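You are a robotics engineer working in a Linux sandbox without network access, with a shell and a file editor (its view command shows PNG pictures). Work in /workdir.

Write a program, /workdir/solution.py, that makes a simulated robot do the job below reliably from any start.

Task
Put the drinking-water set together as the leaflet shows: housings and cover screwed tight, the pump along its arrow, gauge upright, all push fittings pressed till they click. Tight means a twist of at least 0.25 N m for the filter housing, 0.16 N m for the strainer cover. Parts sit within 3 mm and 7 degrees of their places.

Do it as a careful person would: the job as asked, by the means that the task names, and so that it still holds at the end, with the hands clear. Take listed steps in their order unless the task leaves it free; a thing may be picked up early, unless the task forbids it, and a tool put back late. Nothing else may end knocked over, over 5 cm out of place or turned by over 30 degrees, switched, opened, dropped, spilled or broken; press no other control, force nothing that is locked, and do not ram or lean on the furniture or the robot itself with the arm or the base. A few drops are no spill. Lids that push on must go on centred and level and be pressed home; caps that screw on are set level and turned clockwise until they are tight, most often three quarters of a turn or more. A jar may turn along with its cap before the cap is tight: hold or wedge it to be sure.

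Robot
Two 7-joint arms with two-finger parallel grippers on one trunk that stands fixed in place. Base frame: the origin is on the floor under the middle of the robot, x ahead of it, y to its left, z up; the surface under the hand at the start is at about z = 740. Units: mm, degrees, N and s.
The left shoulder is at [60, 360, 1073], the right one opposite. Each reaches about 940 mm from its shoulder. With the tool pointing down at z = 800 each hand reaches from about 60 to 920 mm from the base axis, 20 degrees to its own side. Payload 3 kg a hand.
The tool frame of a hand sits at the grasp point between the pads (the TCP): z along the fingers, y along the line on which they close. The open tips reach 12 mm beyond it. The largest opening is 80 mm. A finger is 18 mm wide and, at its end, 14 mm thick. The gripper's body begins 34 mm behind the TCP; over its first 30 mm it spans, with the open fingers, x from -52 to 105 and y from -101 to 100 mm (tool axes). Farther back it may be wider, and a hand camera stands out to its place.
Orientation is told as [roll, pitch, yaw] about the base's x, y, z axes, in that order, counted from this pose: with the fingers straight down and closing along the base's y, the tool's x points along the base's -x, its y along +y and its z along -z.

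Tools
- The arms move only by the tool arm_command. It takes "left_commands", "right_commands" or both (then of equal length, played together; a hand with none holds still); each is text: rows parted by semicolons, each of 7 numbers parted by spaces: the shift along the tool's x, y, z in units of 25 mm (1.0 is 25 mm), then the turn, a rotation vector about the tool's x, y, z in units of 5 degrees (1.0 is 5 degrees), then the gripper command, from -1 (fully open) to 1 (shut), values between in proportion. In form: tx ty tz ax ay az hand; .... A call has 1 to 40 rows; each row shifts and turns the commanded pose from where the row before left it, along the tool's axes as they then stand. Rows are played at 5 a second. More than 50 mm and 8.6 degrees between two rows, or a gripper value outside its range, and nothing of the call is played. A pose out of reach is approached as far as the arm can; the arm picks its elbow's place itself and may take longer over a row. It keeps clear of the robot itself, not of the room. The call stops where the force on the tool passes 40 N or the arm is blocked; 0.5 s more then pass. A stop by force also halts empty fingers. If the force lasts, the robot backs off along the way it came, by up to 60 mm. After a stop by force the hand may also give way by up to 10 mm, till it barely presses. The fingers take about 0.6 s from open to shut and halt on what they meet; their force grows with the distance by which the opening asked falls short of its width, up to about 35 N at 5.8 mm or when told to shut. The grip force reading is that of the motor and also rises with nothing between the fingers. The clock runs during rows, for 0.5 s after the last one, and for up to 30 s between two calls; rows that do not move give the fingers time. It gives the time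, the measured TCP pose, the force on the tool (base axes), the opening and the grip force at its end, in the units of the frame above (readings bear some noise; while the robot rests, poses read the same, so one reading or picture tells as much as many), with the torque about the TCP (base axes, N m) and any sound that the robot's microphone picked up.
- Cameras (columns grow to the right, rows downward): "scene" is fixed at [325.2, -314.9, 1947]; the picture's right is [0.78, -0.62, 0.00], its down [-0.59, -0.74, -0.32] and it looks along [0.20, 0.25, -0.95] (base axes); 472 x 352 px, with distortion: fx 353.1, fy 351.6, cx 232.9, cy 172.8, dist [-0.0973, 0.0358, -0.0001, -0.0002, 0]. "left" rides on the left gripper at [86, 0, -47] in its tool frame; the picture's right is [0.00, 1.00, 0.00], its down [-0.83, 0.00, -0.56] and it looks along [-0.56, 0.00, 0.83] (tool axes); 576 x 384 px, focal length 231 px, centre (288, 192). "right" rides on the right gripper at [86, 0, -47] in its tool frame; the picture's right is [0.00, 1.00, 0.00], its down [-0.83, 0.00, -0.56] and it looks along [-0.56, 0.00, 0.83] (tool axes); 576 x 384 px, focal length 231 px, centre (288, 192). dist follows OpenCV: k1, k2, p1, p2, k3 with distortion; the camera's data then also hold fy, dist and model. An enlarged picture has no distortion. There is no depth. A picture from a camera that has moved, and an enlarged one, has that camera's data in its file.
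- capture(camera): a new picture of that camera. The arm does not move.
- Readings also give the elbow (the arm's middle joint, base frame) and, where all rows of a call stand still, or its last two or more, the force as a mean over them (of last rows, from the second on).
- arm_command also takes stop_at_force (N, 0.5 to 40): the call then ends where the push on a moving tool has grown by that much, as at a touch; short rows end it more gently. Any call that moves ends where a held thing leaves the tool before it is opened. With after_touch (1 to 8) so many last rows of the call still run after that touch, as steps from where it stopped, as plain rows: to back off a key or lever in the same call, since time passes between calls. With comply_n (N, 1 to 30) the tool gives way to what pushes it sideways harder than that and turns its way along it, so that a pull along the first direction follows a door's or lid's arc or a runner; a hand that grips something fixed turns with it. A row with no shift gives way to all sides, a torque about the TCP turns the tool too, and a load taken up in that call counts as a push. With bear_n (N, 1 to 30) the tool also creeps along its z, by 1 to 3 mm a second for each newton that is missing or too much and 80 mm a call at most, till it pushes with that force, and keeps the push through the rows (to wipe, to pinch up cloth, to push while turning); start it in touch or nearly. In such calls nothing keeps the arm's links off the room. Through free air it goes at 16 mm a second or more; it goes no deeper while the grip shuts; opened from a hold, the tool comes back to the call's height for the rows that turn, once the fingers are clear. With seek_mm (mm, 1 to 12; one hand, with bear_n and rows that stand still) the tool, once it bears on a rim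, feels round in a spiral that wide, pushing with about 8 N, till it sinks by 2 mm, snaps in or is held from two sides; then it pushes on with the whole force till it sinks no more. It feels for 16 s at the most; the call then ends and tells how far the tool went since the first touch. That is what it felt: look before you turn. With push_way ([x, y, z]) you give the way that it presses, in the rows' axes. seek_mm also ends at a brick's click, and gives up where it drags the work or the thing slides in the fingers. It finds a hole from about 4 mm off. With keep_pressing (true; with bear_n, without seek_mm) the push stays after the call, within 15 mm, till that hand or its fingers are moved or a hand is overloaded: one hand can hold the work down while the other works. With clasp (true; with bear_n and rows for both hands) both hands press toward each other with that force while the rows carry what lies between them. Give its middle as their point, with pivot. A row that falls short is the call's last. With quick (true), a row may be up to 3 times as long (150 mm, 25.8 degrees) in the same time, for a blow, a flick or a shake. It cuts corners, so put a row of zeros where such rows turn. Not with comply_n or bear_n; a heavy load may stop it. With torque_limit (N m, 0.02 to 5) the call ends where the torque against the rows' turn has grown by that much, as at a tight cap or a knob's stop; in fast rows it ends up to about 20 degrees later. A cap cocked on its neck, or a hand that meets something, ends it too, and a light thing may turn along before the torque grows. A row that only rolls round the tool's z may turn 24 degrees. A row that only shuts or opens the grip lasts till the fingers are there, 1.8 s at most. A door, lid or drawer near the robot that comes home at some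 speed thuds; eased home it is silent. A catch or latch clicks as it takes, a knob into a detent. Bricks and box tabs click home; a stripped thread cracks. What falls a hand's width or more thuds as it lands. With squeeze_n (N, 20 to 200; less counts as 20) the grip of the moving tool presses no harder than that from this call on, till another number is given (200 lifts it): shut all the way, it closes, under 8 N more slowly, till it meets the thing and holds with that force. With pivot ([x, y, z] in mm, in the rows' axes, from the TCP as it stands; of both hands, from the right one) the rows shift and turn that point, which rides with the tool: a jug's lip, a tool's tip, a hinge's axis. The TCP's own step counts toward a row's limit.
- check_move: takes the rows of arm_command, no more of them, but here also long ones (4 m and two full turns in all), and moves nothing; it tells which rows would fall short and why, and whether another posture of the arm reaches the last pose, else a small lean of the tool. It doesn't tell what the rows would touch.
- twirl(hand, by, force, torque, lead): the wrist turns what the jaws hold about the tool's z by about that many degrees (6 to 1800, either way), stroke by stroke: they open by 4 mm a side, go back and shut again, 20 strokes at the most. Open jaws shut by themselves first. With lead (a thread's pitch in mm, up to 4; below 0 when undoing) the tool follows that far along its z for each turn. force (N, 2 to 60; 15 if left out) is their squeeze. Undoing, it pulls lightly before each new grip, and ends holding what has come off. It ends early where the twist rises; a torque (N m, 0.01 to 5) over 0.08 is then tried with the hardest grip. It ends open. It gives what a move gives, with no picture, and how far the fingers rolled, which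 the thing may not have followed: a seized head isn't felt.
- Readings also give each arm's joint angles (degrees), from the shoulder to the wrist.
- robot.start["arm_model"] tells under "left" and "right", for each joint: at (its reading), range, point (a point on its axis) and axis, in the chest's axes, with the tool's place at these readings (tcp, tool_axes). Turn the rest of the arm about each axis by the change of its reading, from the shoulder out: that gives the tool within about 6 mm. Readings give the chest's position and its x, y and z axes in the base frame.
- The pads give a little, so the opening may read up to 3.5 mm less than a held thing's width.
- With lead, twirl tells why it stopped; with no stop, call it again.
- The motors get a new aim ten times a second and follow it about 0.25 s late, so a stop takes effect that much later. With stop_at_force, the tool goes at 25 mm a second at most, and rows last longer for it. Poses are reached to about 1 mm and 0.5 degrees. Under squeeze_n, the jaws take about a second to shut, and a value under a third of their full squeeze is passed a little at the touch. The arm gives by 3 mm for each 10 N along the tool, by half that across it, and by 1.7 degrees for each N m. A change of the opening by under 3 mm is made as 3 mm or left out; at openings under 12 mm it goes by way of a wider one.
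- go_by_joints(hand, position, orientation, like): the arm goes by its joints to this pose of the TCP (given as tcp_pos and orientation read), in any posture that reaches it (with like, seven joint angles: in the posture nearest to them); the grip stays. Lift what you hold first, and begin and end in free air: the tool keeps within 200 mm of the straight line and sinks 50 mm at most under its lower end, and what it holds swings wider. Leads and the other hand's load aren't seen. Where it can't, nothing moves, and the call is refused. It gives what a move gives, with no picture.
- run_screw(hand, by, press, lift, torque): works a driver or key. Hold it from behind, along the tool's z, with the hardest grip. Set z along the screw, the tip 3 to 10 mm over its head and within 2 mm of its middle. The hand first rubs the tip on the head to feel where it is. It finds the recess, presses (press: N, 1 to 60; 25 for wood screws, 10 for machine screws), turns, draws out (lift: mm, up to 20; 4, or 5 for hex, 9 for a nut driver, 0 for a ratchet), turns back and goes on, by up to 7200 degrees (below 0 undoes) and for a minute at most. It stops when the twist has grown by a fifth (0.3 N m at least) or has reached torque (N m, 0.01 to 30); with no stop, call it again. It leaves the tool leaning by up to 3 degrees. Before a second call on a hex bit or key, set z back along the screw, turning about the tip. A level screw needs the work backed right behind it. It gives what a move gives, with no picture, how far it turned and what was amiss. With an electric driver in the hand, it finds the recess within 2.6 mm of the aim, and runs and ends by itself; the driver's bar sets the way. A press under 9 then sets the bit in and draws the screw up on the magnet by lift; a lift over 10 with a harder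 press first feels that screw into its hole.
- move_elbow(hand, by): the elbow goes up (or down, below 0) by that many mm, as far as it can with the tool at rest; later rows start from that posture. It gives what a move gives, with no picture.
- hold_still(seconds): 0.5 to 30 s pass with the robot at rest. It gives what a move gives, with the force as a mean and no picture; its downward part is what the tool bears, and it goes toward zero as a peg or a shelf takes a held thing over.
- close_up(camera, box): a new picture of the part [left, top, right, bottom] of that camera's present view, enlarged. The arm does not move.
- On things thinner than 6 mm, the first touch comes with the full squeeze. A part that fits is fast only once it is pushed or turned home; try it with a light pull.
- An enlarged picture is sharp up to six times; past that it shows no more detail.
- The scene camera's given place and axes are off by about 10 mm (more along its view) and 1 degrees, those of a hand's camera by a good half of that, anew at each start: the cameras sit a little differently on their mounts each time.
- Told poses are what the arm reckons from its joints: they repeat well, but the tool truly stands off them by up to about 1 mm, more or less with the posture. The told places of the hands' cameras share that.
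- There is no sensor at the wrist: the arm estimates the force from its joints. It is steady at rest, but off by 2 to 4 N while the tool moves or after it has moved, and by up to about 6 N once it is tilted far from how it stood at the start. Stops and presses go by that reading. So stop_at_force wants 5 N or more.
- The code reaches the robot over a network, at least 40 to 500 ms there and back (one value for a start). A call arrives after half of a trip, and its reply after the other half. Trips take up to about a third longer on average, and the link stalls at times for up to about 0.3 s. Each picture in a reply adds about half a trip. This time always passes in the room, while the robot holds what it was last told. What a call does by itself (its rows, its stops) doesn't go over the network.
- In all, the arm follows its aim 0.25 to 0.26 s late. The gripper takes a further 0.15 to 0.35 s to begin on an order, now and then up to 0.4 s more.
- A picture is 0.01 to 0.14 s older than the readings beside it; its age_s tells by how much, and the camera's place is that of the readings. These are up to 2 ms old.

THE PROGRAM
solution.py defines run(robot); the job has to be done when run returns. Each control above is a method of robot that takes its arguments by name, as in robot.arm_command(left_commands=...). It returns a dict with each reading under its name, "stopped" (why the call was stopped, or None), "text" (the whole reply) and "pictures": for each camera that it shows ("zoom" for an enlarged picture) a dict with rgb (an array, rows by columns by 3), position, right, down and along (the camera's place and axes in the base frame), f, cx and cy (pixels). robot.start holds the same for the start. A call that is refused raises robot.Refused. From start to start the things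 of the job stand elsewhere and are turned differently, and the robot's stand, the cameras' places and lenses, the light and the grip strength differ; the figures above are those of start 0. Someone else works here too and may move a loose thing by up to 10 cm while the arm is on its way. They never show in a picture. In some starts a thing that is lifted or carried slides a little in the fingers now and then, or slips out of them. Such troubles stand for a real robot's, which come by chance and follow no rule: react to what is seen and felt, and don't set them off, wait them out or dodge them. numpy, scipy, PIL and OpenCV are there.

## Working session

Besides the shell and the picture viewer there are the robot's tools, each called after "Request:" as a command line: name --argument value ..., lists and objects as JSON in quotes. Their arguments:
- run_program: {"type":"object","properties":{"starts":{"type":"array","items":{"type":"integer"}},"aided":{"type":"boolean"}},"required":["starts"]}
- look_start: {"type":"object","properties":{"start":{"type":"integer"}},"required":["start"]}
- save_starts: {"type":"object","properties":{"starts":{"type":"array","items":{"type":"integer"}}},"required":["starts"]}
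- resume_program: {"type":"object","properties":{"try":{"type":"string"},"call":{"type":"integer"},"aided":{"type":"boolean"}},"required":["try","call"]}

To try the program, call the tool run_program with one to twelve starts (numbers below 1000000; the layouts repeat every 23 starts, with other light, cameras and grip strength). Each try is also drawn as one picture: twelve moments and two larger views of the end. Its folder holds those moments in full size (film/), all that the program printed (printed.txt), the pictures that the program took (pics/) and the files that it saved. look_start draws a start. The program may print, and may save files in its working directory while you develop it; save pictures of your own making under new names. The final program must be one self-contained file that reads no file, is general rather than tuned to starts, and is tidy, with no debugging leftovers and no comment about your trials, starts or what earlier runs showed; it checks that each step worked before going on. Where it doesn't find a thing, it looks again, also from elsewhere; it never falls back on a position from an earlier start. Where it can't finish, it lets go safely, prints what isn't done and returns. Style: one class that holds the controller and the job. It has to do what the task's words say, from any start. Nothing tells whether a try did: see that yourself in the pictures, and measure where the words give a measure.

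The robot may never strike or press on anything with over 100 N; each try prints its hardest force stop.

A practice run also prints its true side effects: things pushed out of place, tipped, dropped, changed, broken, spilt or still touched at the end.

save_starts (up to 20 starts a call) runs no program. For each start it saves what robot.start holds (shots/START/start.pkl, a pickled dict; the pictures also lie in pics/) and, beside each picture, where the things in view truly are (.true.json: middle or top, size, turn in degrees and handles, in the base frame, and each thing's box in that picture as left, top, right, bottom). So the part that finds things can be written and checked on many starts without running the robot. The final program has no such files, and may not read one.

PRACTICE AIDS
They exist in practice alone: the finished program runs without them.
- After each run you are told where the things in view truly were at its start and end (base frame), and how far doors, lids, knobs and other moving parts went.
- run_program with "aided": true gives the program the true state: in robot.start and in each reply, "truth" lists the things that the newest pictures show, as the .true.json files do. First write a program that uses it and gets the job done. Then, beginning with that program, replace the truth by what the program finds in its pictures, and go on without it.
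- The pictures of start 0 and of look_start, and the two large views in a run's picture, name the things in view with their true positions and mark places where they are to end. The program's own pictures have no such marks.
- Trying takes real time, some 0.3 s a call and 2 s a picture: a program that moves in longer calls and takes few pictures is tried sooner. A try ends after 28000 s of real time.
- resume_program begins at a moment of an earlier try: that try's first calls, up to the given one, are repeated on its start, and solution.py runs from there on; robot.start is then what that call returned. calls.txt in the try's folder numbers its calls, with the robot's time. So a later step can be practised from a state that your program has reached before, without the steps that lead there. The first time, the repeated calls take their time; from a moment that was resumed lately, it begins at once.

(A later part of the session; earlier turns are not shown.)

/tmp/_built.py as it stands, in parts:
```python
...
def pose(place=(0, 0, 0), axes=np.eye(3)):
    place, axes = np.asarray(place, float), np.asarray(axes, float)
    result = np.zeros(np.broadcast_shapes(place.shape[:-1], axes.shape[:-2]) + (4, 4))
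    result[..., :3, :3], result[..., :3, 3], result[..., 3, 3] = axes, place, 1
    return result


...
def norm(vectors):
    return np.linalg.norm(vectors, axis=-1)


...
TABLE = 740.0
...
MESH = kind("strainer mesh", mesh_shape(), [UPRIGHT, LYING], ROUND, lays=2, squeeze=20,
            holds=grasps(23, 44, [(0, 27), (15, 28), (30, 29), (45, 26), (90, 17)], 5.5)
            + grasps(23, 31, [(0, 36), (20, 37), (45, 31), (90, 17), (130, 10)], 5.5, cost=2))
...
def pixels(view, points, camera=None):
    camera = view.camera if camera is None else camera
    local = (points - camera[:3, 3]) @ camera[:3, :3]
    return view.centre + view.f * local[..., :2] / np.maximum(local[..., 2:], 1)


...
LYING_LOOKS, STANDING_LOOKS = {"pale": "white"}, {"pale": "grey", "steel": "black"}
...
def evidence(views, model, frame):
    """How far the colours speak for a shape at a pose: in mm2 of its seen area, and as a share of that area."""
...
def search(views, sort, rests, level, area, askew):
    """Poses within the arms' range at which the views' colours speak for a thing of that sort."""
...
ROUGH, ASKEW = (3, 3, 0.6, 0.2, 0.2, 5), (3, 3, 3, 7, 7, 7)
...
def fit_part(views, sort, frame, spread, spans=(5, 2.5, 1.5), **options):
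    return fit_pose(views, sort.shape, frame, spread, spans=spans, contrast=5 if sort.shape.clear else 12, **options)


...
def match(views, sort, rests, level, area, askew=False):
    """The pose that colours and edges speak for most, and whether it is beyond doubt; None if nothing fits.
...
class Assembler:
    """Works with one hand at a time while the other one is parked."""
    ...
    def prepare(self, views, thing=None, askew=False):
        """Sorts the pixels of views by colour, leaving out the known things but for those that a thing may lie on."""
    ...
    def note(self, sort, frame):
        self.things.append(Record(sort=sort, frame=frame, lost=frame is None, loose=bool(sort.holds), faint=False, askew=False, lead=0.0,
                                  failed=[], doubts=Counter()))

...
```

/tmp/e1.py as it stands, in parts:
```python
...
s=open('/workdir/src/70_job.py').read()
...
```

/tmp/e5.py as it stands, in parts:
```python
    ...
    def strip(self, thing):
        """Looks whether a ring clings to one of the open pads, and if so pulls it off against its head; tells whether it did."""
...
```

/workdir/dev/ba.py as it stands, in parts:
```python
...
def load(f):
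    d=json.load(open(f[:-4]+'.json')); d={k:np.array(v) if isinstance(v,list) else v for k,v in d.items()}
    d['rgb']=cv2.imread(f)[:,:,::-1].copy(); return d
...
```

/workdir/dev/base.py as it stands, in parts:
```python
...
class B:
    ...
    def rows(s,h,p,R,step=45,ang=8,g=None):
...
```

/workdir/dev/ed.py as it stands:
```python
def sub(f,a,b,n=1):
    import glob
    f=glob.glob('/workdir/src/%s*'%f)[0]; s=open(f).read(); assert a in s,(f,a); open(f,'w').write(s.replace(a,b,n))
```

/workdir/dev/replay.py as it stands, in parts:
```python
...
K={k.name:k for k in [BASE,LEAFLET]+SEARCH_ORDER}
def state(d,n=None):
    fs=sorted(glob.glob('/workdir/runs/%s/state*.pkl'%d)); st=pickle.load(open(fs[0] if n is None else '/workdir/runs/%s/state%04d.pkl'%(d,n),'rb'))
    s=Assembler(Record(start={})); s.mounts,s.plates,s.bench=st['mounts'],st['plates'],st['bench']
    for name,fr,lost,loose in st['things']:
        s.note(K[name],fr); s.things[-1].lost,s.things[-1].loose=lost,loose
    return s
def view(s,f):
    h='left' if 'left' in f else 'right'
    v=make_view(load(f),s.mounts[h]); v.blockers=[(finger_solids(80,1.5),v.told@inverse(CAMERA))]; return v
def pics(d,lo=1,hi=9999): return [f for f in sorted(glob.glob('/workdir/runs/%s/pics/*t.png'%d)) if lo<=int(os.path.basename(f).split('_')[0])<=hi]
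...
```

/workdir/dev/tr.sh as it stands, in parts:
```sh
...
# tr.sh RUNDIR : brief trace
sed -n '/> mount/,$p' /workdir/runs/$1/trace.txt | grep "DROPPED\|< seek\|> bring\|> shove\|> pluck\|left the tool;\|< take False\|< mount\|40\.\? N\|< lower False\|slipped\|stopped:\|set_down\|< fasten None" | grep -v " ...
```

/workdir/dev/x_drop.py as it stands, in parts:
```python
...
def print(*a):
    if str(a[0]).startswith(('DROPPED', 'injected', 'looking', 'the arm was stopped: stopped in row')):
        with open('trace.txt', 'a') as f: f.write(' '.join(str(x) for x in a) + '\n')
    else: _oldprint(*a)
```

```bash
cd /workdir && sed -n 1,48p runs/079_start121/trace.txt | grep -v "fit pic" | cut -c1-140 | head -24; cat dev/replay.py; ls runs/079_start121/pics | head -50 | tr '\n' ' '
```

```text
> survey t=0 c=0 
  calibrate 7 (np.float64(0.559846613560871), array([ 5.9,  2. , -0.7,  0. ,  0.1, -0.2,  1.6,  1.8,  8.2, -0.3, -0.1,  0.2]), array([0.1, 0
  calibrate 7 (np.float64(0.5482393696523313), array([ 5.4,  1.8,  0.6, -0. ,  0.1, -0.1,  3.5, -1.5,  0.5,  0.3,  0.1, -0.5]), array([0.1, 
  match board 0.93 0.83 True [ 631.3 -339.4  740.6] ax[ -0.   0. 100.] yaw180
  match seal ring 0.63 0.71 True [585.8 432.2 747.3] ax[ -0.  -0. 100.] yaw10
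  match seal ring 0.63 0.68 True [672.7 408.8 747.4] ax[  0.   0. 100.] yaw10
  match seal ring 0.58 0.62 True [759.9 385.6 746.9] ax[  0.  -0. 100.] yaw-21
  match rack 0.43 0.62 True [671.1 409.7 740.2] ax[ -0.  -1. 100.] yaw165
  match pump 0.46 0.55 True [ 455.4 -301.3  740.2] ax[ -0.  -0. 100.] yaw-117
  match black cartridge 0.86 0.73 True [550.5  21.6 740.1] ax[ -0.  -0. 100.] yaw11
  match orange cartridge 0.46 0.78 True [606.1 310.2 740.4] ax[ -0.   0. 100.] yaw24
  match link pipe 0.47 0.52 True [ 498.5 -369.1  748. ] ax[-12. -99.   0.] yaw-134
  match link pipe 0.43 0.50 True [ 466.2 -146.7  748. ] ax[20. 98.  0.] yaw63
  match blue hose tail 0.50 0.49 True [ 745.8 -384.7  749. ] ax[-93. -36.   0.] yaw-158
  match green hose tail 0.52 0.50 True [519.5 -32.8 749. ] ax[-49. -87.  -0.] yaw60
  match gauge 0.40 0.51 True [ 939.4 -320.7  740.8] ax[  0.  -0. 100.] yaw-150
  match white cartridge 0.35 0.74 True [946.9 374.6 740.3] ax[ -0.  -0. 100.] yaw21
  match strainer mesh None
  match strainer mesh 0.34 0.21 False [762.9 221.6 751.5] ax[15. 99.  0.] yaw80
  match filter housing 0.89 0.39 True [871.9  21.6 767.6] ax[  1. 100.  -0.] yaw-87
  match filter housing 0.94 0.35 True [ 818.8 -216.3  768.9] ax[-28. -96.  -0.] yaw74
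  match filter housing 0.90 0.35 True [887.5 306.1 767.9] ax[-100.   -7.   -0.] yaw2
  match strainer cover 0.89 0.37 True [427.6 149.6 760.4] ax[-12.  99.   0.] yaw96
< survey {'left': (array([ 3.5, -1.5,  0.5]), array([ 0.3,  0.1, -0.5]), '[719.6  -0.8 763.6] ax[  0.   0. 100.] yaw0'), 'right': (array([1.
"""helpers to replay searches on a run's pictures"""
import sys; sys.path.insert(0,'/workdir/dev')
from lib import *
K={k.name:k for k in [BASE,LEAFLET]+SEARCH_ORDER}
def state(d,n=None):
    fs=sorted(glob.glob('/workdir/runs/%s/state*.pkl'%d)); st=pickle.load(open(fs[0] if n is None else '/workdir/runs/%s/state%04d.pkl'%(d,n),'rb'))
    s=Assembler(Record(start={})); s.mounts,s.plates,s.bench=st['mounts'],st['plates'],st['bench']
    for name,fr,lost,loose in st['things']:
        s.note(K[name],fr); s.things[-1].lost,s.things[-1].loose=lost,loose
    return s
def view(s,f):
    h='left' if 'left' in f else 'right'
    v=make_view(load(f),s.mounts[h]); v.blockers=[(finger_solids(80,1.5),v.told@inverse(CAMERA))]; return v
def pics(d,lo=1,hi=9999): return [f for f in sorted(glob.glob('/workdir/runs/%s/pics/*t.png'%d)) if lo<=int(os.path.basename(f).split('_')[0])<=hi]
def fr(f): return '%s ax%s yaw%.0f'%(f[:3,3].round(1),np.round(f[:3,2]*100),heading(f[:3,0]))
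def pic(d,n):
    """the trace's picN"""
    return [f for f in sorted(glob.glob('/workdir/runs/%s/pics/*.png'%d),key=lambda f:int(os.path.basename(f).split('_')[0])) if not os.path.basename(f).startswith('000')][n-1]
000_left.json 000_left.png 000_right.json 000_right.png 000_scene.json 000_scene.png 003_right.json 003_right.png 005_right.json 005_right.png 008_right.json 008_right.png 010_right.json 010_right.png 013_right.json 013_right.png 015_right.json 015_right.png 018_right.json 018_right.png 020_right.json 020_right.png 024_left.json 024_left.png 027_left.json 027_left.png 029_left.json 029_left.png 032_left.json 032_left.png 034_left.json 034_left.png 037_left.json 037_left.png 039_left.json 039_left.png 044_zoom.json 044_zoom.png 062_zoom.json 062_zoom.png 067_zoom.json 067_zoom.png 082_zoom.json 082_zoom.png 097_zoom.json 097_zoom.png 108_zoom.json 108_zoom.png 111_zoom.json 111_zoom.png 
```

```bash
cd /workdir && cat > /tmp/a.py <<'E'
import sys; sys.path.insert(0,'/workdir/dev')
from replay import *
d='079_start121'; s=state(d); fs=pics(d,5,39); fs=fs[:4]+fs[7:11]
s.things=[t for t in s.things]
V=s.prepare([view(s,f) for f in fs])
T=pose((758,237,740)); rows=[]
for f,v in zip(fs,V):
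    c=pixels(v,np.array([758,237,757.])).astype(int)
    e=evidence([v],MESH.shape,T); ft=fit_part([v],MESH,T,ROUGH,(6,3))
    print(f[-14:],c,round(e.gain),round(e.share,2),round(ft.score,2))
    if 30<c[0]<546 and 30<c[1]<354:
        w=(slice(c[1]-30,c[1]+30),slice(c[0]-30,c[0]+30))
        g=lambda a:np.dstack([np.uint8((a[w]+1)*127)]*3)
        rows.append(cv2.resize(np.hstack([np.uint8(v.rgb[w]),g(v.colours[7]),g(v.colours[10]),g(v.free*2.-1)]),None,fx=4,fy=4,interpolation=cv2.INTER_NEAREST))
print(evidence(V,MESH.shape,T), fit_part(V,MESH,T,ROUGH,(6,3)).score)
cv2.imwrite('/tmp/m.png',np.vstack(rows)[...,::-1])
E
python3 /tmp/a.py
```

```text
/005_right.png [395 303] 0 0.0 0.0
/008_right.png [604 280] 0 0.0 0.0
/010_right.png [633 131] 0 0.0 0.0
/013_right.png [469 154] 60 0.14 0.61
s/024_left.png [424 270] -70 -0.2 0.67
s/027_left.png [215 282] -14 -0.05 0.5
s/029_left.png [208 135] 22 0.07 0.49
s/032_left.png [378 104] 52 0.13 0.53
namespace(gain=np.float64(49.8312948262319), share=np.float64(0.03076203338129849)) 0.5393182302517572
```

View /tmp/m.png

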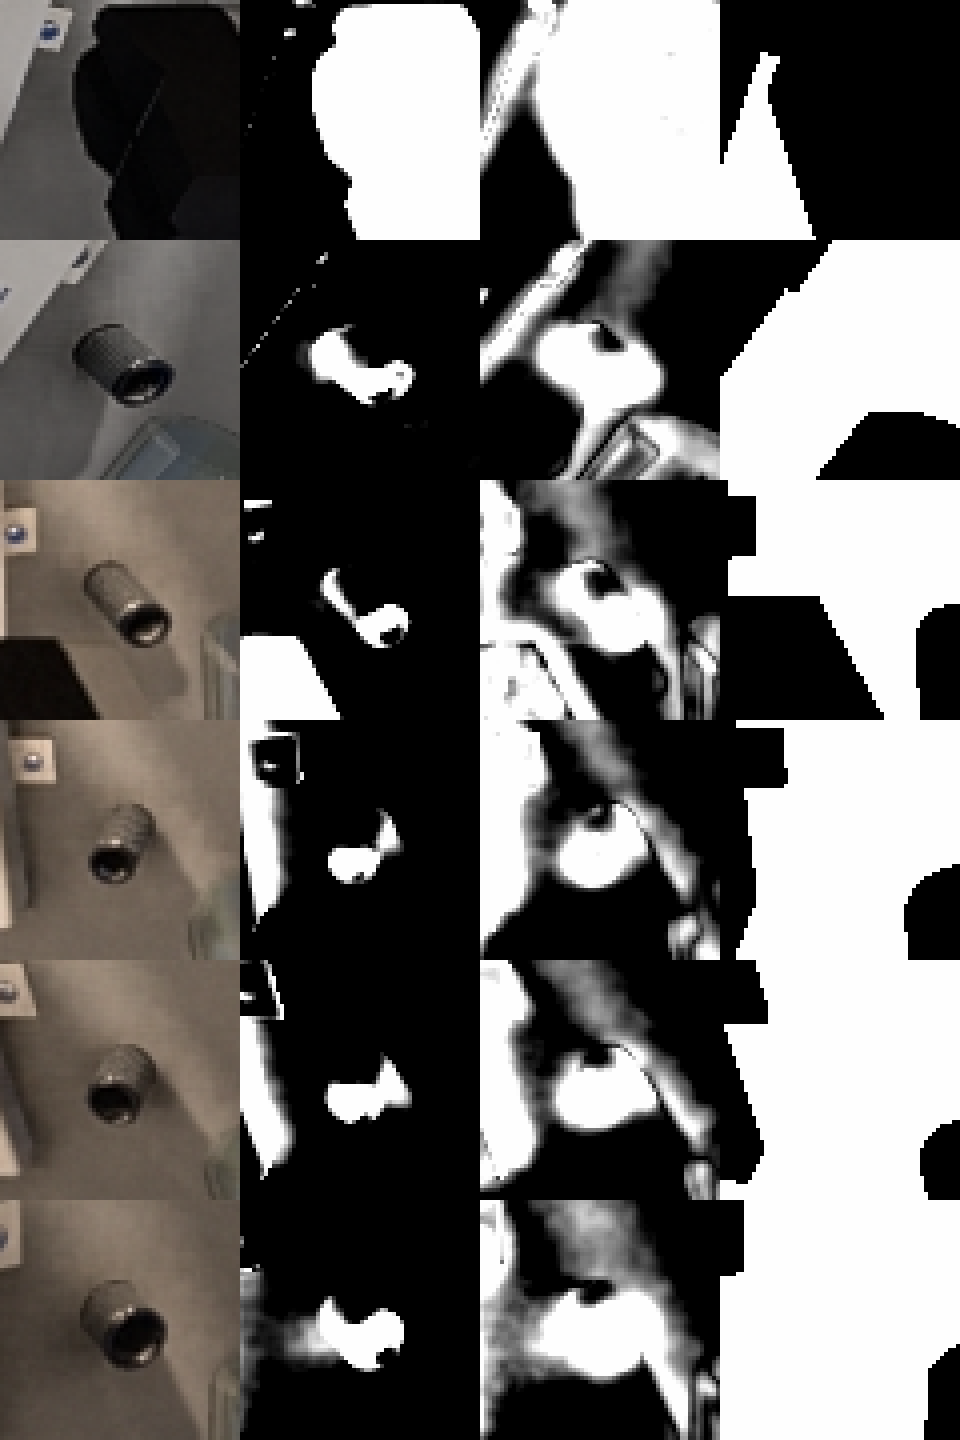

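```bash
cd /workdir && cat dev/mkset.py; ls runs | tail -60 | tr '\n' ' '; df -h /workdir | tail -1
```

```text
"""builds dev/set.pkl: for each start with a survey: run dir, picture files, mounts, plate, bench, verified things"""
import sys; sys.path.insert(0,'/workdir/dev')
from replay import *
out=pickle.load(open('/workdir/dev/set.pkl','rb')) if os.path.exists('/workdir/dev/set.pkl') else {}
FIX={87:('strainer mesh',(503,99,740))}
for d in sorted(os.listdir('/workdir/runs')):
    n=int(d.split('start')[1])
    fs=sorted(glob.glob('/workdir/runs/%s/state*.pkl'%d))
    if not fs or int(fs[0][-8:-4])>70: continue
    P=pics(d,1,60); R=[f for f in P if 'right' in f][:8]; L=[f for f in P if 'left' in f][:7]
    if len(R)<8 or len(L)<4: continue
    st=pickle.load(open(fs[0],'rb')); th=[(a,b) for a,b,*_ in st['things']]
    if n in FIX: th=[(a,pose(FIX[n][1]) if a==FIX[n][0] else b) for a,b in th]
    out[n]=dict(run=d,files=R[1:5]+L[:4],mounts=st['mounts'],plates=st['plates'],bench=st['bench'],things=th)
pickle.dump(out,open('/workdir/dev/set.pkl','wb')); print(len(out),sorted(out))
print([(n,a) for n in out for a,b in out[n]['things'] if b is None])
063_start62 064_start44 065_start44 066_start44 067_start44 068_start44 069_start44 070_start47 070_start48 070_start50 070_start51 070_start53 070_start64 070_start67 070_start68 071_start64 072_start0 072_start1 072_start2 072_start68 073_start0 073_start1 073_start2 073_start5 074_start12 074_start7 074_start9 075_start80 075_start82 075_start85 075_start87 075_start90 075_start91 076_start100 076_start101 076_start102 076_start105 076_start106 076_start107 076_start109 076_start111 076_start80 076_start98 077_start100 078_start115 078_start116 078_start117 078_start118 078_start119 078_start133 078_start134 078_start137 079_start120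 079_start121 079_start122 079_start124 079_start127 079_start135 079_start136 079_start160 /dev/vda        252G  4.3G   77G   6% /
```

```bash
cd /workdir && sed -i "s/FIX={87:('strainer mesh',(503,99,740))}/FIX={87:('strainer mesh',(503,99,740)),121:('strainer mesh',(758,237,740))}/" dev/mkset.py && python3 dev/mkset.py && cat > /tmp/a.py <<'E'
import sys; sys.path.insert(0,'/workdir/dev')
import replay
from replay import *
S=pickle.load(open('/workdir/dev/set.pkl','rb'))
for n in sorted(S)[int(sys.argv[1])::2]:
    e=S[n]; s=Assembler(Record(start={})); s.mounts,s.plates,s.bench=e['mounts'],e['plates'],e['bench']
    for a,b in e['things']: s.note(K[a],b)
    th=[t for t in s.things if t.sort is MESH][0]
    V=s.prepare([view(s,f) for f in e['files']],th); out='%3d'%n
    for look in ('black','grey','steel'):
        STANDING_LOOKS['steel']=look
        h=match(V,MESH,MESH.rests[:1],TABLE,s.bench)
        out+=' | %s ev %5.2f '%(look,evidence(V,MESH.shape,th.frame).share)+('%s %.2f/%.2f'%('ok  ' if norm(h.frame[:3,3]-th.frame[:3,3])<5 else 'MISS',h.share,h.score) if h else 'NONE          ')
    print(out,flush=True)
E
export OMP_NUM_THREADS=1 OPENBLAS_NUM_THREADS=1; (python3 /tmp/a.py 0 > /tmp/m0.txt 2>&1 &) ; timeout 560 python3 /tmp/a.py 1 > /tmp/m1.txt 2>&1; sleep 5; cat /tmp/m0.txt /tmp/m1.txt | sort -k5 -n | cut -c1-130
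```

```text
52 [0, 1, 2, 5, 7, 9, 12, 41, 43, 44, 45, 47, 48, 49, 50, 51, 53, 62, 64, 67, 68, 80, 82, 85, 87, 90, 91, 98, 100, 101, 102, 105, 106, 107, 109, 111, 115, 116, 117, 118, 119, 120, 121, 122, 124, 127, 133, 134, 135, 136, 137, 160]
[]
121 | black ev  0.03 NONE           | grey ev  0.30 ok   0.31/0.54 | steel ev  0.25 ok   0.33/0.54
 87 | black ev  0.24 ok   0.25/0.40 | grey ev  0.42 ok   0.46/0.40 | steel ev  0.46 ok   0.49/0.40
 53 | black ev  0.71 ok   0.72/0.60 | grey ev  0.58 ok   0.59/0.60 | steel ev  0.69 ok   0.69/0.60
  7 | black ev  0.73 ok   0.75/0.62 | grey ev  0.60 ok   0.62/0.62 | steel ev  0.69 ok   0.70/0.62
 85 | black ev  0.73 ok   0.75/0.58 | grey ev  0.58 ok   0.60/0.58 | steel ev  0.75 ok   0.76/0.58
118 | black ev  0.73 ok   0.79/0.57 | grey ev  0.71 ok   0.78/0.57 | steel ev  0.80 ok   0.82/0.57
 43 | black ev  0.74 ok   0.75/0.49 | grey ev  0.66 ok   0.68/0.49 | steel ev  0.74 ok   0.75/0.49
 49 | black ev  0.74 ok   0.80/0.54 | grey ev  0.69 ok   0.76/0.54 | steel ev  0.77 ok   0.79/0.54
 62 | black ev  0.74 ok   0.75/0.62 | grey ev  0.61 ok   0.63/0.62 | steel ev  0.73 ok   0.73/0.62
107 | black ev  0.74 ok   0.73/0.63 | grey ev  0.60 ok   0.63/0.63 | steel ev  0.72 ok   0.73/0.62
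122 | black ev  0.74 ok   0.77/0.61 | grey ev  0.54 ok   0.59/0.60 | steel ev  0.69 ok   0.70/0.60
  1 | black ev  0.75 ok   0.75/0.59 | grey ev  0.65 ok   0.66/0.59 | steel ev  0.72 ok   0.73/0.59
116 | black ev  0.75 ok   0.76/0.62 | grey ev  0.62 ok   0.64/0.62 | steel ev  0.72 ok   0.73/0.62
117 | black ev  0.75 ok   0.78/0.63 | grey ev  0.68 ok   0.73/0.63 | steel ev  0.61 ok   0.59/0.63
102 | black ev  0.76 ok   0.80/0.57 | grey ev  0.58 ok   0.67/0.57 | steel ev  0.69 ok   0.73/0.57
105 | black ev  0.77 ok   0.81/0.52 | grey ev  0.69 ok   0.73/0.52 | steel ev  0.70 ok   0.73/0.52
115 | black ev  0.77 ok   0.80/0.57 | grey ev  0.74 ok   0.77/0.57 | steel ev  0.75 ok   0.75/0.58
101 | black ev  0.78 ok   0.79/0.57 | grey ev  0.72 ok   0.76/0.57 | steel ev  0.74 ok   0.75/0.57
134 | black ev  0.78 ok   0.80/0.61 | grey ev  0.72 ok   0.75/0.60 | steel ev  0.76 ok   0.77/0.60
 12 | black ev  0.79 ok   0.79/0.61 | grey ev  0.73 ok   0.75/0.61 | steel ev  0.77 ok   0.78/0.61
 44 | black ev  0.79 ok   0.80/0.53 | grey ev  0.71 ok   0.72/0.53 | steel ev  0.74 ok   0.75/0.53
  9 | black ev  0.80 ok   0.81/0.54 | grey ev  0.77 ok   0.77/0.54 | steel ev  0.77 ok   0.77/0.54
 45 | black ev  0.80 ok   0.79/0.63 | grey ev  0.75 ok   0.73/0.64 | steel ev  0.77 ok   0.77/0.63
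 50 | black ev  0.80 ok   0.82/0.53 | grey ev  0.73 ok   0.75/0.53 | steel ev  0.74 ok   0.75/0.53
 51 | black ev  0.80 ok   0.86/0.62 | grey ev  0.61 ok   0.71/0.62 | steel ev  0.64 ok   0.61/0.62
 67 | black ev  0.80 ok   0.82/0.63 | grey ev  0.70 ok   0.74/0.63 | steel ev  0.74 ok   0.76/0.63
 98 | black ev  0.80 ok   0.81/0.63 | grey ev  0.71 ok   0.73/0.63 | steel ev  0.71 ok   0.72/0.63
124 | black ev  0.80 ok   0.81/0.62 | grey ev  0.78 ok   0.78/0.62 | steel ev  0.75 ok   0.76/0.62
160 | black ev  0.80 ok   0.82/0.56 | grey ev  0.74 ok   0.77/0.56 | steel ev  0.79 ok   0.81/0.56
  0 | black ev  0.81 ok   0.84/0.59 | grey ev  0.73 ok   0.79/0.59 | steel ev  0.73 ok   0.73/0.58
  5 | black ev  0.81 ok   0.88/0.58 | grey ev  0.69 ok   0.74/0.58 | steel ev  0.72 ok   0.68/0.58
 47 | black ev  0.81 ok   0.81/0.60 | grey ev  0.72 ok   0.73/0.60 | steel ev  0.77 ok   0.76/0.60
 68 | black ev  0.81 ok   0.80/0.61 | grey ev  0.74 ok   0.73/0.61 | steel ev  0.78 ok   0.77/0.61
 80 | black ev  0.81 ok   0.83/0.50 | grey ev  0.66 ok   0.71/0.50 | steel ev  0.66 ok   0.67/0.51
 82 | black ev  0.81 ok   0.85/0.62 | grey ev  0.73 ok   0.81/0.61 | steel ev  0.73 ok   0.75/0.61
109 | black ev  0.81 ok   0.84/0.54 | grey ev  0.75 ok   0.76/0.54 | steel ev  0.76 ok   0.77/0.54
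111 | black ev  0.81 ok   0.81/0.63 | grey ev  0.73 ok   0.74/0.63 | steel ev  0.77 ok   0.78/0.63
133 | black ev  0.81 ok   0.83/0.61 | grey ev  0.77 ok   0.78/0.62 | steel ev  0.69 ok   0.69/0.61
 48 | black ev  0.82 ok   0.81/0.50 | grey ev  0.76 ok   0.78/0.50 | steel ev  0.72 ok   0.73/0.50
 64 | black ev  0.82 ok   0.83/0.59 | grey ev  0.76 ok   0.79/0.59 | steel ev  0.72 ok   0.73/0.59
 90 | black ev  0.82 ok   0.84/0.59 | grey ev  0.76 ok   0.80/0.59 | steel ev  0.77 ok   0.79/0.59
100 | black ev  0.82 ok   0.85/0.59 | grey ev  0.75 ok   0.79/0.60 | steel ev  0.75 ok   0.76/0.60
136 | black ev  0.82 ok   0.85/0.54 | grey ev  0.74 ok   0.79/0.54 | steel ev  0.78 ok   0.80/0.54
106 | black ev  0.83 ok   0.84/0.64 | grey ev  0.78 ok   0.78/0.64 | steel ev  0.76 ok   0.75/0.64
120 | black ev  0.83 ok   0.84/0.60 | grey ev  0.64 ok   0.65/0.60 | steel ev  0.71 ok   0.66/0.60
 41 | black ev  0.84 ok   0.85/0.65 | grey ev  0.79 ok   0.81/0.65 | steel ev  0.68 ok   0.69/0.65
 91 | black ev  0.84 ok   0.82/0.61 | grey ev  0.78 ok   0.74/0.61 | steel ev  0.76 ok   0.75/0.61
127 | black ev  0.84 ok   0.85/0.63 | grey ev  0.77 ok   0.79/0.63 | steel ev  0.76 ok   0.77/0.63
135 | black ev  0.84 ok   0.83/0.59 | grey ev  0.81 ok   0.78/0.59 | steel ev  0.79 ok   0.77/0.59
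137 | black ev  0.85 ok   0.83/0.65 | grey ev  0.80 ok   0.77/0.65 | steel ev  0.77 ok   0.76/0.65
119 | black ev  0.86 ok   0.85/0.53 | grey ev  0.78 ok   0.78/0.53 | steel ev  0.73 ok   0.73/0.53
  2 | black ev  0.87 ok   0.90/0.60 | grey ev  0.82 ok   0.86/0.60 | steel ev  0.74 ok   0.76/0.60
```

```bash
cd /workdir && python3 - <<'E'
import sys; sys.path.insert(0,'dev')
from ed import sub
sub('40','''LYING_LOOKS, STANDING_LOOKS = {"pale": "white"}, {"pale": "grey", "steel": "black"}
''','')
sub('40','''colour = (STANDING_LOOKS if abs(frame[2, 2]) > 0.8 else LYING_LOOKS).get(face.colour, face.colour)''','''colour = face.colour.replace("pale", "grey" if abs(frame[2, 2]) > 0.8 else "white")''')
E
rm dev/found/m*.pkl; export OMP_NUM_THREADS=1 OPENBLAS_NUM_THREADS=1; (nohup python3 dev/margin.py 0 > /tmp/m0.txt 2>&1 &) ; sleep 3; (nohup python3 dev/margin.py 1 > /tmp/m1.txt 2>&1 &) ; sed -n '176,200p;385,424p' runs/079_start160/trace.txt | sed 's/heard None rolled None//; s/  */ /g' | cut -c1-330
```

```text
 fit pic38 score 0.44 n567 [-2.9 -0.8 -0.5 -0.1 0.3 -0.4]
 fit pic38 score 0.35 n573 [ 0.1 -0.3 0.5 -0. 0.1 -0.2]
 fit pic38 score 0.35 n579 [ 0.8 -0.3 -0.4 0. -0.1 0.1]
 fit pic38 score 0.31 n581 [ 1.7 0.2 0.3 -0. 0.1 -0.1]
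 fit pic38 score 0.37 n578 [-1.6 -0.6 1. 0. -0.1 -0.2]
 fit pic38 score 0.44 n567 [-1.3 -0.2 -1.3 -0.1 0.4 -0.2]
 fit pic38 score 0.35 n578 [-0.2 -0.3 0.1 0. -0.1 0.5]
 . arm_command {'squeeze_n': 200} c=245 t=382.1 tcp [ 921.5 -501.2 768. ] F [-0.8 1.9 -0.9] w 54.6 STOP None
 < take True [1004.4 -483. 769.4] ax[-98. -21. -0.] yaw12 w 54.6
 REFUSED go_by_joints it found no way there; nothing moved
 fit pic39 score 0.48 n574 [-0.5 -0.2 1.2 -0. -0.2 0. ]
 fit pic39 score 0.37 n560 [-0.3 -0.3 0.7 -0.1 1. 0.1]
 fit pic39 score 0.50 n573 [-1.3 0. 0.9 0.1 -1. -0.1]
 fit pic39 score 0.38 n565 [0.1 0. 0.6 0. 1.2 0. ]
 fit pic39 score 0.50 n573 [-1.6 -0.2 1.7 -0. 0. -0. ]
 fit pic39 plate score 0.66 n88 [-0.1 -0.2 -0.1 -0. -0. 0. ]
 . arm_command {'stop_at_force': 7} c=259 t=404.5 tcp [761.2 -63.3 863.8] F [ 2.8 -0.3 -0.4] w 54.6 STOP the force on the tool passed its limit at 62 N (
 < lower True off [-0. 0.4 0.6] F [ 2.8 -0.3 -0.4]
 < bring True
 > screw t=409 c=263 
 fit pic40 plate score 0.72 n362 [-0.2 -0.1 -0.9 -0. -0. -0. ]
 . twirl {'by': 200.0, 'force': 15, 'torque': 0.5, 'lead': 3.0} c=274 t=431.6 tcp [761.5 -61.6 862.9] F [ 0.8 -0.5 0.1] w 70.7 heard None rolled 200.0 STOP None
 . twirl {'by': 200.0, 'force': 15, 'torque': 0.5, 'lead': 3.0} c=280 t=446.4 tcp [761.5 -61.8 861.4] F [ 0. -0.9 0.6] w 69.7 heard None rolled 200.0 STOP None
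 . twirl {'by': 200.0, 'force': 15, 'torque': 0.5, 'lead': 3.0} c=284 t=459.7 tcp [761.7 -61.8 859.9] F [-0.3 0.2 0.9] w 70.2 heard None rolled 200.0 STOP None
 . twirl {'by': 200.0, 'force': 15, 'torque': 0.5, 'lead': 3.0} c=289 t=473.9 tcp [763. -62.5 857.9] F [ 0.2 -1.2 0.4] w 71.0 heard None rolled 200.0 STOP None
 . arm_command {'squeeze_n': 200} c=637 t=1158.5 tcp [514.5 167.9 757.2] F [-1.3 -1.4 1.1] w 69.7 STOP None
 < take True [500.7 144. 748.2] ax[50. 86. 0.] yaw73 w 69.7
 fit pic61 score 0.65 n318 [ 0.3 -0.2 -0.5 0.1 -0.9 0.2]
 fit pic61 score 0.66 n319 [ 0.4 -0.1 -0.4 0.2 -1.6 0.3]
 fit pic61 plate score 0.73 n265 [-1.5 0.1 1. 0. -0. -0. ]
 < lower True off [-0.1 0.3 -2.8] F [ 0.7 -2.6 -1. ]
 < bring True
 fit pic62 score 0.65 n273 [ 0.8 -0.1 -2.3 -0.1 -0.6 -0.3]
 > press t=1175 c=651 
 fit pic63 plate score 0.60 n536 [ 0.4 0. 0.8 -0. 0. -0. ]
 . arm_command {'stop_at_force': 6} c=659 t=1185.4 tcp [676.1 -95.9 851.5] F [-0.4 -0.4 0.5] w 0.0 STOP the force on the tool changed by as much as was 
 . arm_command {'bear_n': 16, 'push_way': [0.003490651415223732, 0.0017453177327606353, 0.9999923845803572]} c=660 t=1187.5 tcp [677. -96.8 850.5] F [-4.3 2.9 17.3] w 0.0 STOP None
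 . arm_command {'bear_n': 24, 'push_way': [-2.710505431213761e-20, 0.0017453283658983088, 0.9999984769132877]} c=661 t=1189.7 tcp [676.4 -95.8 849.9] F [-8.3 7.1 24.2] w 0.0 heard snap rolled None STOP None
 < press True
 < fasten True [-0.5 -0. 1.7]
< mount True
link pipe: in place
> mount t=1192 c=662 13 link pipe
 > bring t=1192 c=662 link pipe right 34l>56h mode 34 cost 6.1 last True from [ 637. -308.9 749.1] ax[-98. -21. -0.] yaw30 to [ 675.4 -205.6 803.9] ax[ -0. -0. 100.] yaw-0
 fit pic64 score 0.64 n321 [-0.2 0.6 -1.1 -0. -0.1 -0.2]
 . arm_command {'squeeze_n': 200} c=678 t=1212.3 tcp [ 609.5 -314.1 756.7] F [-1.3 1. -2.2] w 69.7 STOP None
 < take True [ 636.8 -308.4 748.1] ax[-98. -20. -0.] yaw11 w 69.7
 fit pic65 score 0.23 n234 [-0.2 -0.8 1.7 0. 0. -0. ]
 fit pic65 score 0.27 n218 [-0.9 -0.6 1.5 -1.6 4.6 0.8]
 fit pic65 plate score 0.61 n322 [0.2 0.4 0.2 0. 0. 0. ]
 . arm_command {'stop_at_force': 7} c=687 t=1227.5 tcp [ 667.4 -205.2 841.8] F [-2.4 2.8 -1.7] w 69.2 STOP the force on the tool changed by as much as was 
 . arm_command {'stop_at_force': 7} c=688 t=1228.7 tcp [ 667.1 -205.2 841.7] F [-2.9 2.6 -1.1] w 69.2 STOP the force on the tool changed by as much as was 
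 < lower False off [-0.2 -0. 9.7] F [-2.9 2.6 -1.1]
 fit pic66 score 0.30 n229 [-1.2 -0.6 -0.8 0.1 -0.3 -0.1]
 fit pic66 score 0.29 n218 [-1.4 -0.4 2.4 -2.4 5.1 0.9]
 fit pic66 plate score 0.59 n324 [-0.1 0.4 0.2 0. 0. -0. ]
 . arm_command {'stop_at_force': 7} c=697 t=1237.1 tcp [ 666.8 -205.8 841.8] F [-1.3 1.6 -2.5] w 69.2 STOP the force on the tool changed by as much as was 
 . arm_command {'bear_n': 8, 'seek_mm': 4, 'push_way': [-0.8270805742745618, -0.004905040549872548, 0.5620619754394218]} c=698 t=1252.0 tcp [ 665. -205.2 834.9] F [-0.9 3.5 -3.7] w 0.0 STOP the held thing left the tool; the commanded pose
 < lower True off [-1.4 -1.4 -2.6] F [-0.9 3.2 -1.3]
 < bring True
 fit pic67 score 0.26 n230 [-0.6 -0.5 -0.2 -0.3 -0.7 -0.1]
 > press t=1257 c=703 
 fit pic68 plate score 0.56 n566 [ 0.3 -0.1 0.6 0.1 0.1 -0. ]
 < press False
 > seek t=1273 c=713 link pipe
```

```bash
cd /workdir && cat dev/fm.py | head -20; python3 dev/fm.py 079_start160 64 65 66 67; grep -h "passed its limit" runs/0[5-7]*/trace.txt | grep -v "^the arm" | sed 's/  */ /g; s/heard None rolled None//' | cut -c1-190 | awk '{print}' | tail -40
```

```text
"""fm.py RUN picnumbers... : montage of the last (or all with 'a') fit overlays for those pictures"""
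import sys,glob,cv2,numpy as np
d=glob.glob('/workdir/runs/%s*'%sys.argv[1])[0]; ims=[]
for a in sys.argv[2:]:
    n=int(a.split('.')[0].rstrip('a')); fs=sorted(glob.glob(d+'/f%03d_*.jpg'%n),key=lambda f:int(f.split('_')[-1][:-4]))
    for f in (fs if a.endswith('a') else [fs[int(a.split('.')[1])]] if '.' in a else fs[:1]):
        im=cv2.resize(cv2.imread(f),(576,384)); cv2.putText(im,f.split('/')[-1][:-4],(5,18),0,.6,(255,255,255),2); ims.append(im)
c=min(len(ims),2 if len(ims)<=4 else 3)
while len(ims)%c: ims.append(ims[0]*0)
m=np.vstack([np.hstack(ims[i:i+c]) for i in range(0,len(ims),c)])
if c==3: m=cv2.resize(m,None,fx=.8,fy=.8,interpolation=cv2.INTER_AREA)
cv2.imwrite('/tmp/m.png',m)
. arm_command {} c=505 t=1084.5 tcp [610.8 81. 813.9] F [-2.7 5.1 4. ] w 59.3  STOP the force on the tool passed its limit at 54 N (
stopped in row 6 (left hand): the force on the tool passed its limit at 54 N (the readings are from a
 . arm_command {'bear_n': 16} c=84 t=170.5 tcp [ 712.6 -238.3 793.6] F [-0.5 -1.6 0.8] w 46.6  STOP the force on the tool passed its limit at 40 N (
 . arm_command {'bear_n': 24, 'push_way': [0.0017453283658983082, -0.0069812496648967584, 0.9999741076557993]} c=854 t=1515.8 tcp [ 713.5 -301.7 828.6] F [ 0.5 -2. -1.1] w 0.0 heard snap rol
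 . arm_command {} c=42 t=144.5 tcp [ 709.5 -125.4 791.3] F [-1.4 0. 2.3] w 66.1  STOP the force on the tool passed its limit at 48 N (
. arm_command {'stop_at_force': 25} c=49 t=141.0 tcp [ 717.6 -122.2 779.1] F [-1.2 3.1 -0.1] w 79.5  STOP the force on the tool passed its limit at 41 N (
pull 3 [ 717.6 -122.2 779.1] [-1.2 3.1 -0.1] stopped in row 3 (left hand): the force on the tool passed its limit at 41 N (the readings are from after the stop); the commanded pose is now th
 . arm_command {} c=69 t=136.1 tcp [ 711.1 -236. 783.4] F [ 1.3 -0.7 -1. ] w 47.0  STOP the force on the tool passed its limit at 40 N (
 . arm_command {} c=596 t=1209.0 tcp [614.6 87.9 817.1] F [ 1.5 0.9 -3. ] w 60.8  STOP the force on the tool passed its limit at 61 N (
 . arm_command {} c=597 t=1210.5 tcp [615.7 88. 817. ] F [ 5.7 2.5 -4. ] w 58.4  STOP the force on the tool passed its limit at 99 N (
stopped: the arm was stopped: stopped in row 2 (left hand): the force on the tool passed its limit at 99 N (the readings are from after the stop); the commanded pose is now the measured one
. arm_command {} c=598 t=1211.7 tcp [613. 87.7 817.2] F [ 4.3 1.3 -7.4] w 64.0  STOP the force on the tool passed its limit at 62 N (
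the hand stays where it is: the arm was stopped: stopped in row 2 (left hand): the force on the tool passed its limit at 62 N (the readings are from after the stop); the commanded pose is no
 . arm_command {'bear_n': 16} c=122 t=214.4 tcp [710.3 -12.3 781.8] F [-0.3 0.3 2.5] w 46.7  STOP the force on the tool passed its limit at 40 N (
 . twirl {'by': 140.0, 'force': 15, 'torque': 0.5, 'lead': 3.0} c=346 t=619.1 tcp [711.9 -49.6 857.8] F [2. 0.8 0.1] w 56.0 heard None rolled 102.0 STOP the force on the tool passed its limi
 . arm_command {'stop_at_force': 9} c=278 t=475.2 tcp [ 713.1 -138.3 785.8] F [ 0.4 -1.4 0.2] w 47.0  STOP the force on the tool passed its limit at 40 N (
 . arm_command {'bear_n': 16, 'push_way': [-0.0, -0.0, 1.0000000000000002]} c=1182 t=2247.9 tcp [625.8 -78. 845.1] F [0. 1.9 5.1] w 9.9  STOP the force on the tool passed its limit at 78 N (
 . arm_command {} c=1185 t=2253.0 tcp [662.4 -83.9 917. ] F [ 2.2 3.8 -0.9] w 6.7  STOP the force on the tool passed its limit at 1340 N
 . arm_command {'bear_n': 16, 'push_way': [-0.003490651415223733, 0.0034906301489807767, 0.9999878153526975]} c=952 t=1727.5 tcp [624.6 33. 839.9] F [1.5 0.2 0.5] w 10.1  STOP the force on t
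 . arm_command {} c=93 t=152.4 tcp [711.9 -12.5 781.5] F [ 1.4 -1.1 1.5] w 53.8  STOP the force on the tool passed its limit at 40 N (
 . arm_command {'squeeze_n': 200} c=827 t=1490.9 tcp [ 665.9 -448.6 757.1] F [15.6 -3. -2.1] w 17.2  STOP the force on the tool passed its limit at 52 N (
 . arm_command {'stop_at_force': 6} c=602 t=1430.1 tcp [626.8 5. 856.8] F [ 0.3 0.5 -1.3] w 0.0  STOP the force on the tool passed its limit at 40 N (
 . arm_command {} c=166 t=277.5 tcp [713.4 -1.2 781. ] F [ 1.2 0.6 -0.4] w 53.8  STOP the force on the tool passed its limit at 40 N (
 . arm_command {'stop_at_force': 20} c=635 t=1261.8 tcp [624.6 -0.1 810.3] F [-1. -0.7 0.9] w 1.0  STOP the force on the tool passed its limit at 40 N (
 . arm_command {'stop_at_force': 7} c=259 t=404.5 tcp [761.2 -63.3 863.8] F [ 2.8 -0.3 -0.4] w 54.6  STOP the force on the tool passed its limit at 62 N (
```

View /tmp/m.png

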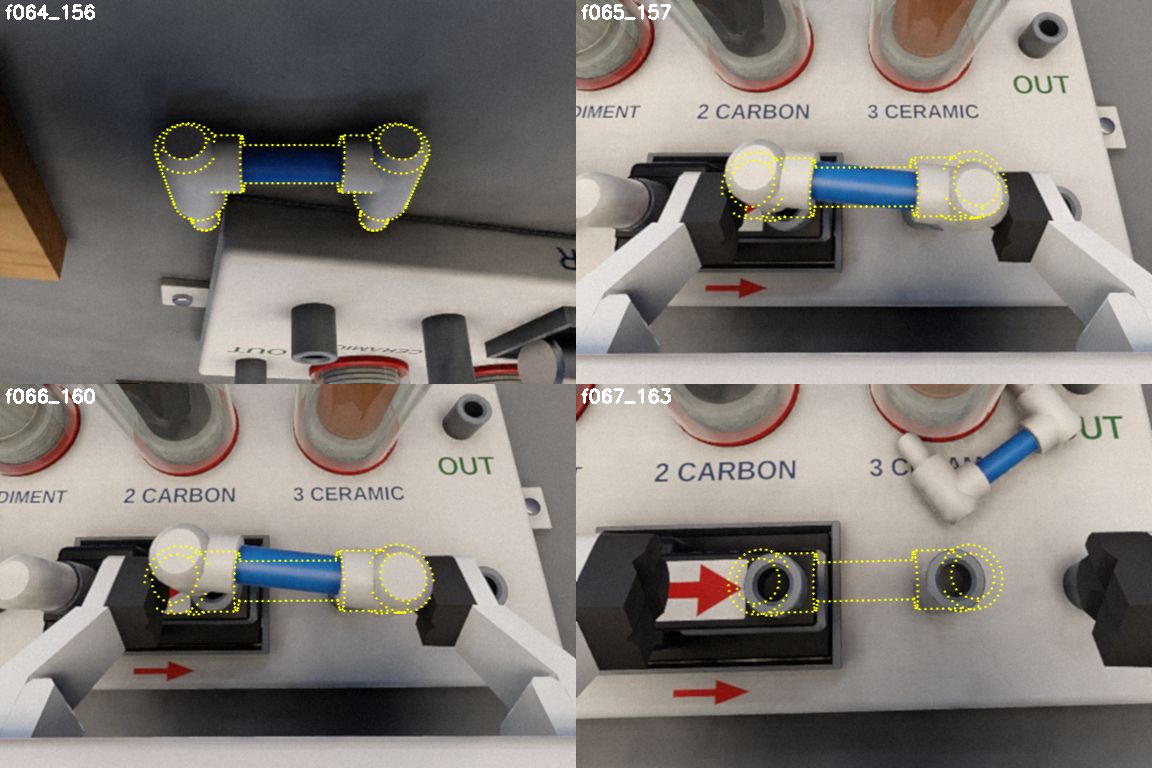

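```bash
cd /workdir && cat > dev/inhand.py <<'E'
"""in-hand fit scores and lowering troubles per part"""
import glob,re,collections,numpy as np
R=collections.defaultdict(list)
for f in sorted(glob.glob('/workdir/runs/0[5-9]*/trace.txt')):
    L=[l.strip() for l in open(f)]; run=f.split('/')[-2]; part=None; held=False; pics={}
    for i,s in enumerate(L):
        m=re.match(r'> bring t=\d+ c=\d+ (.*?) (left|right) (\S+) mode.*last (\w+)',s)
        if m: part,how,last=m.group(1),m.group(3),m.group(4); held=False; pics={}; ev=[]
        if s.startswith('< take True'): held=True
        m=re.match(r'fit pic(\d+)  score ([\d.]+)',s)
        if m and held: pics.setdefault(int(m.group(1)),[]).append(float(m.group(2)))
        if held and 'seek_mm' in s: ev.append('feel:'+s.split('STOP')[-1][:28])
        if held and s.startswith('< lower'): ev.append(s[8:9]+re.search(r'(-?[\d.]+) *\] F',s).group(1))
        if held and (s.startswith('< bring') or s.startswith('the ')):
            held=False
            if pics:
                p=min(pics); R[part].append((max(pics[p]),run,p,how))
                if any(e[0] in 'Ff' for e in ev) and last=='True': print(run,part,how,{p:max(v) for p,v in pics.items()},ev)
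for k,v in R.items():
    v.sort(); print(k,len(v),'med %.2f'%v[len(v)//2][0],[(a,b[:3]+b[9:],c,d) for a,b,c,d in v[:5]])
E
python3 dev/inhand.py | cut -c1-260
```

```text
054_start23 link pipe 50h>40l {80: 0.61, 81: 0.62} ['F6.6', 'feel: it sank and bears again, or', 'T-3.5']
054_start58 filter housing 35l>55h {38: 0.48, 39: 0.49} ['F6.5', 'feel: it sank and bears again, or', 'T0.6']
063_start43 pump 1>0 {53: 0.43, 54: 0.42} ['F4.1', 'T0.2']
070_start53 filter housing 29lr>65h {43: 0.57, 44: 0.59} ['F7.3', 'T1.4']
070_start53 link pipe 34h>56l {64: 0.65, 65: 0.62} ['F7.', 'feel: it sank and bears again, or', 'T-3.']
071_start64 gauge 41h>55l {14: 0.5, 15: 0.51} ['F9.8', 'feel: it sank and bears again, or', 'T-3.']
074_start12 strainer cover 48h>42l {185: 0.61, 186: 0.61, 187: 0.61} ['F12.5', 'feel: it sank and bears again, or', 'F5.3', 'T0.6']
075_start91 link pipe 50h>40l {65: 0.62, 66: 0.61} ['F6.3', 'feel: it sank and bears again, or', 'T-1.5']
076_start100 link pipe 50h>40l {68: 0.56, 69: 0.61} ['F7.8', 'feel: it sank and bears again, or', 'T-4.1']
076_start102 pump 48h>48h {96: 0.43, 97: 0.41, 98: 0.37, 99: 0.65, 100: 0.71} ['F7.6', 'feel: None', 'F6.9', 'feel: None', 'F7.', 'T-0.5']
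076_start105 filter housing 35h>55l {37: 0.5, 38: 0.52} ['F6.1', 'T-0.6']
076_start107 link pipe 42h>48l {77: 0.58, 78: 0.61} ['F7.6', 'feel: it sank and bears again, or', 'T-2.3']
076_start107 link pipe 50h>40l {86: 0.59, 87: 0.61} ['F8.2', 'feel: it sank and bears again, or', 'T-3.7']
076_start111 link pipe 42h>48l {72: 0.59, 73: 0.61} ['F6.6', 'feel: it sank and bears again, or', 'T-3.3']
078_start119 pump 15h>15h {57: 0.41, 58: 0.56, 59: 0.56} ['F4.2', 'T0.4']
078_start133 link pipe 50h>40l {57: 0.58, 58: 0.61} ['F9.2', 'feel: None', 'T2.2']
079_start121 white cartridge 45h>45h {37: 0.75, 38: 0.55, 39: 0.56} ['F18.8', 'feel: it sank and bears again, or', 'T0.1']
079_start121 black cartridge 15h>15h {42: 0.41, 43: 0.4, 44: 0.4, 45: 0.79, 46: 0.8} ['F13.9', 'feel: None', 'F11.5', 'feel: None', 'F8.8', 'T-0.4']
079_start160 link pipe 34l>56h {65: 0.27, 66: 0.3} ['F9.7', 'feel: the held thing left the too', 'T-2.6']
seal ring 193 med 0.62 [(0.07, '076111', 20, '15h>15h'), (0.24, '0732', 75, '14h>15h'), (0.28, '076106', 24, '15h>15h'), (0.28, '076107', 28, '0>0'), (0.31, '0722', 21, '15h>15h')]
white cartridge 54 med 0.68 [(0.58, '05434', 28, '0>0'), (0.59, '06345', 32, '0>0'), (0.59, '078137', 44, '0>0'), (0.59, '079122', 26, '0>0'), (0.6, '07585', 27, '0>0')]
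black cartridge 56 med 0.78 [(0.41, '079121', 42, '15h>15h'), (0.7, '07680', 23, '15h>15h'), (0.71, '0749', 35, '15h>15h'), (0.72, '07048', 31, '15h>15h'), (0.72, '07050', 31, '15h>15h')]
orange cartridge 54 med 0.84 [(0.71, '0749', 58, '55h>35l'), (0.77, '076105', 34, '15h>15h'), (0.79, '05440', 41, '0>0'), (0.79, '05458', 32, '15h>15h'), (0.8, '06349', 38, '0>0')]
filter housing 212 med 0.53 [(0.25, '079136', 49, '27lr>19lr'), (0.31, '076107', 20, '46h>44l'), (0.37, '07048', 17, '25h>25h'), (0.39, '07580', 24, '0>0'), (0.39, '07591', 47, '25h>25h')]
strainer mesh 53 med 0.66 [(0.51, '07680', 53, '0>0'), (0.52, '06344', 56, '0>0'), (0.52, '07047', 67, '0>0'), (0.54, '06226', 19, '30h>30h'), (0.55, '05434', 57, '0>0')]
strainer cover 64 med 0.62 [(0.41, '07068', 20, '25h>25h'), (0.42, '07268', 19, '25h>25h'), (0.46, '06345', 19, '25h>25h'), (0.48, '07048', 50, '4h>19h'), (0.49, '079160', 19, '25h>25h')]
pump 56 med 0.51 [(0.41, '078119', 57, '15h>15h'), (0.42, '05423', 65, '52h>48l'), (0.42, '07050', 55, '1>0'), (0.43, '06343', 53, '1>0'), (0.43, '07064', 52, '1>0')]
link pipe 112 med 0.65 [(0.27, '079160', 65, '34l>56h'), (0.44, '05423', 78, '18l>18l'), (0.49, '076107', 82, '0>0'), (0.53, '07048', 60, '42h>48l'), (0.54, '07051', 63, '0>0')]
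blue hose tail 84 med 0.68 [(0.47, '07050', 68, '0>0'), (0.49, '078116', 66, '0>0'), (0.5, '077100', 112, '39h>40h'), (0.51, '07051', 75, '0>0'), (0.52, '05434', 84, '0>0')]
green hose tail 60 med 0.69 [(0.27, '078119', 77, '0>0'), (0.29, '077100', 141, '27h>12h'), (0.4, '07050', 74, '5h>5h'), (0.49, '079136', 81, '18l>72h'), (0.52, '07412', 307, '1>0')]
gauge 50 med 0.70 [(0.5, '07164', 14, '41h>55l'), (0.51, '076107', 108, '40h>50l'), (0.54, '076107', 106, '35l>55h'), (0.57, '079120', 80, '18l>18l'), (0.6, '07412', 317, '37h>18l')]
```

```bash
cd /workdir && cat > /tmp/b.py <<'E'
import glob,cv2,numpy as np
ims=[]
for d,n in (('079_start121',42),('079_start121',45),('076_start102',96),('079_start136',49),('076_start107',20),('078_start119',77),('078_start119',57),('077_start100',141),('070_start50',74)):
    fs=sorted(glob.glob('/workdir/runs/%s/f%03d_*.jpg'%(d,n)),key=lambda f:int(f.split('_')[-1][:-4]))
    im=cv2.resize(cv2.imread(fs[0]),(432,288),interpolation=cv2.INTER_AREA); cv2.putText(im,d+' %d'%n,(5,18),0,.5,(255,255,255),2); ims.append(im)
cv2.imwrite('/tmp/m.png',np.vstack([np.hstack(ims[i:i+3]) for i in (0,3,6)]))
E
python3 /tmp/b.py
```

```text
(no output)
```

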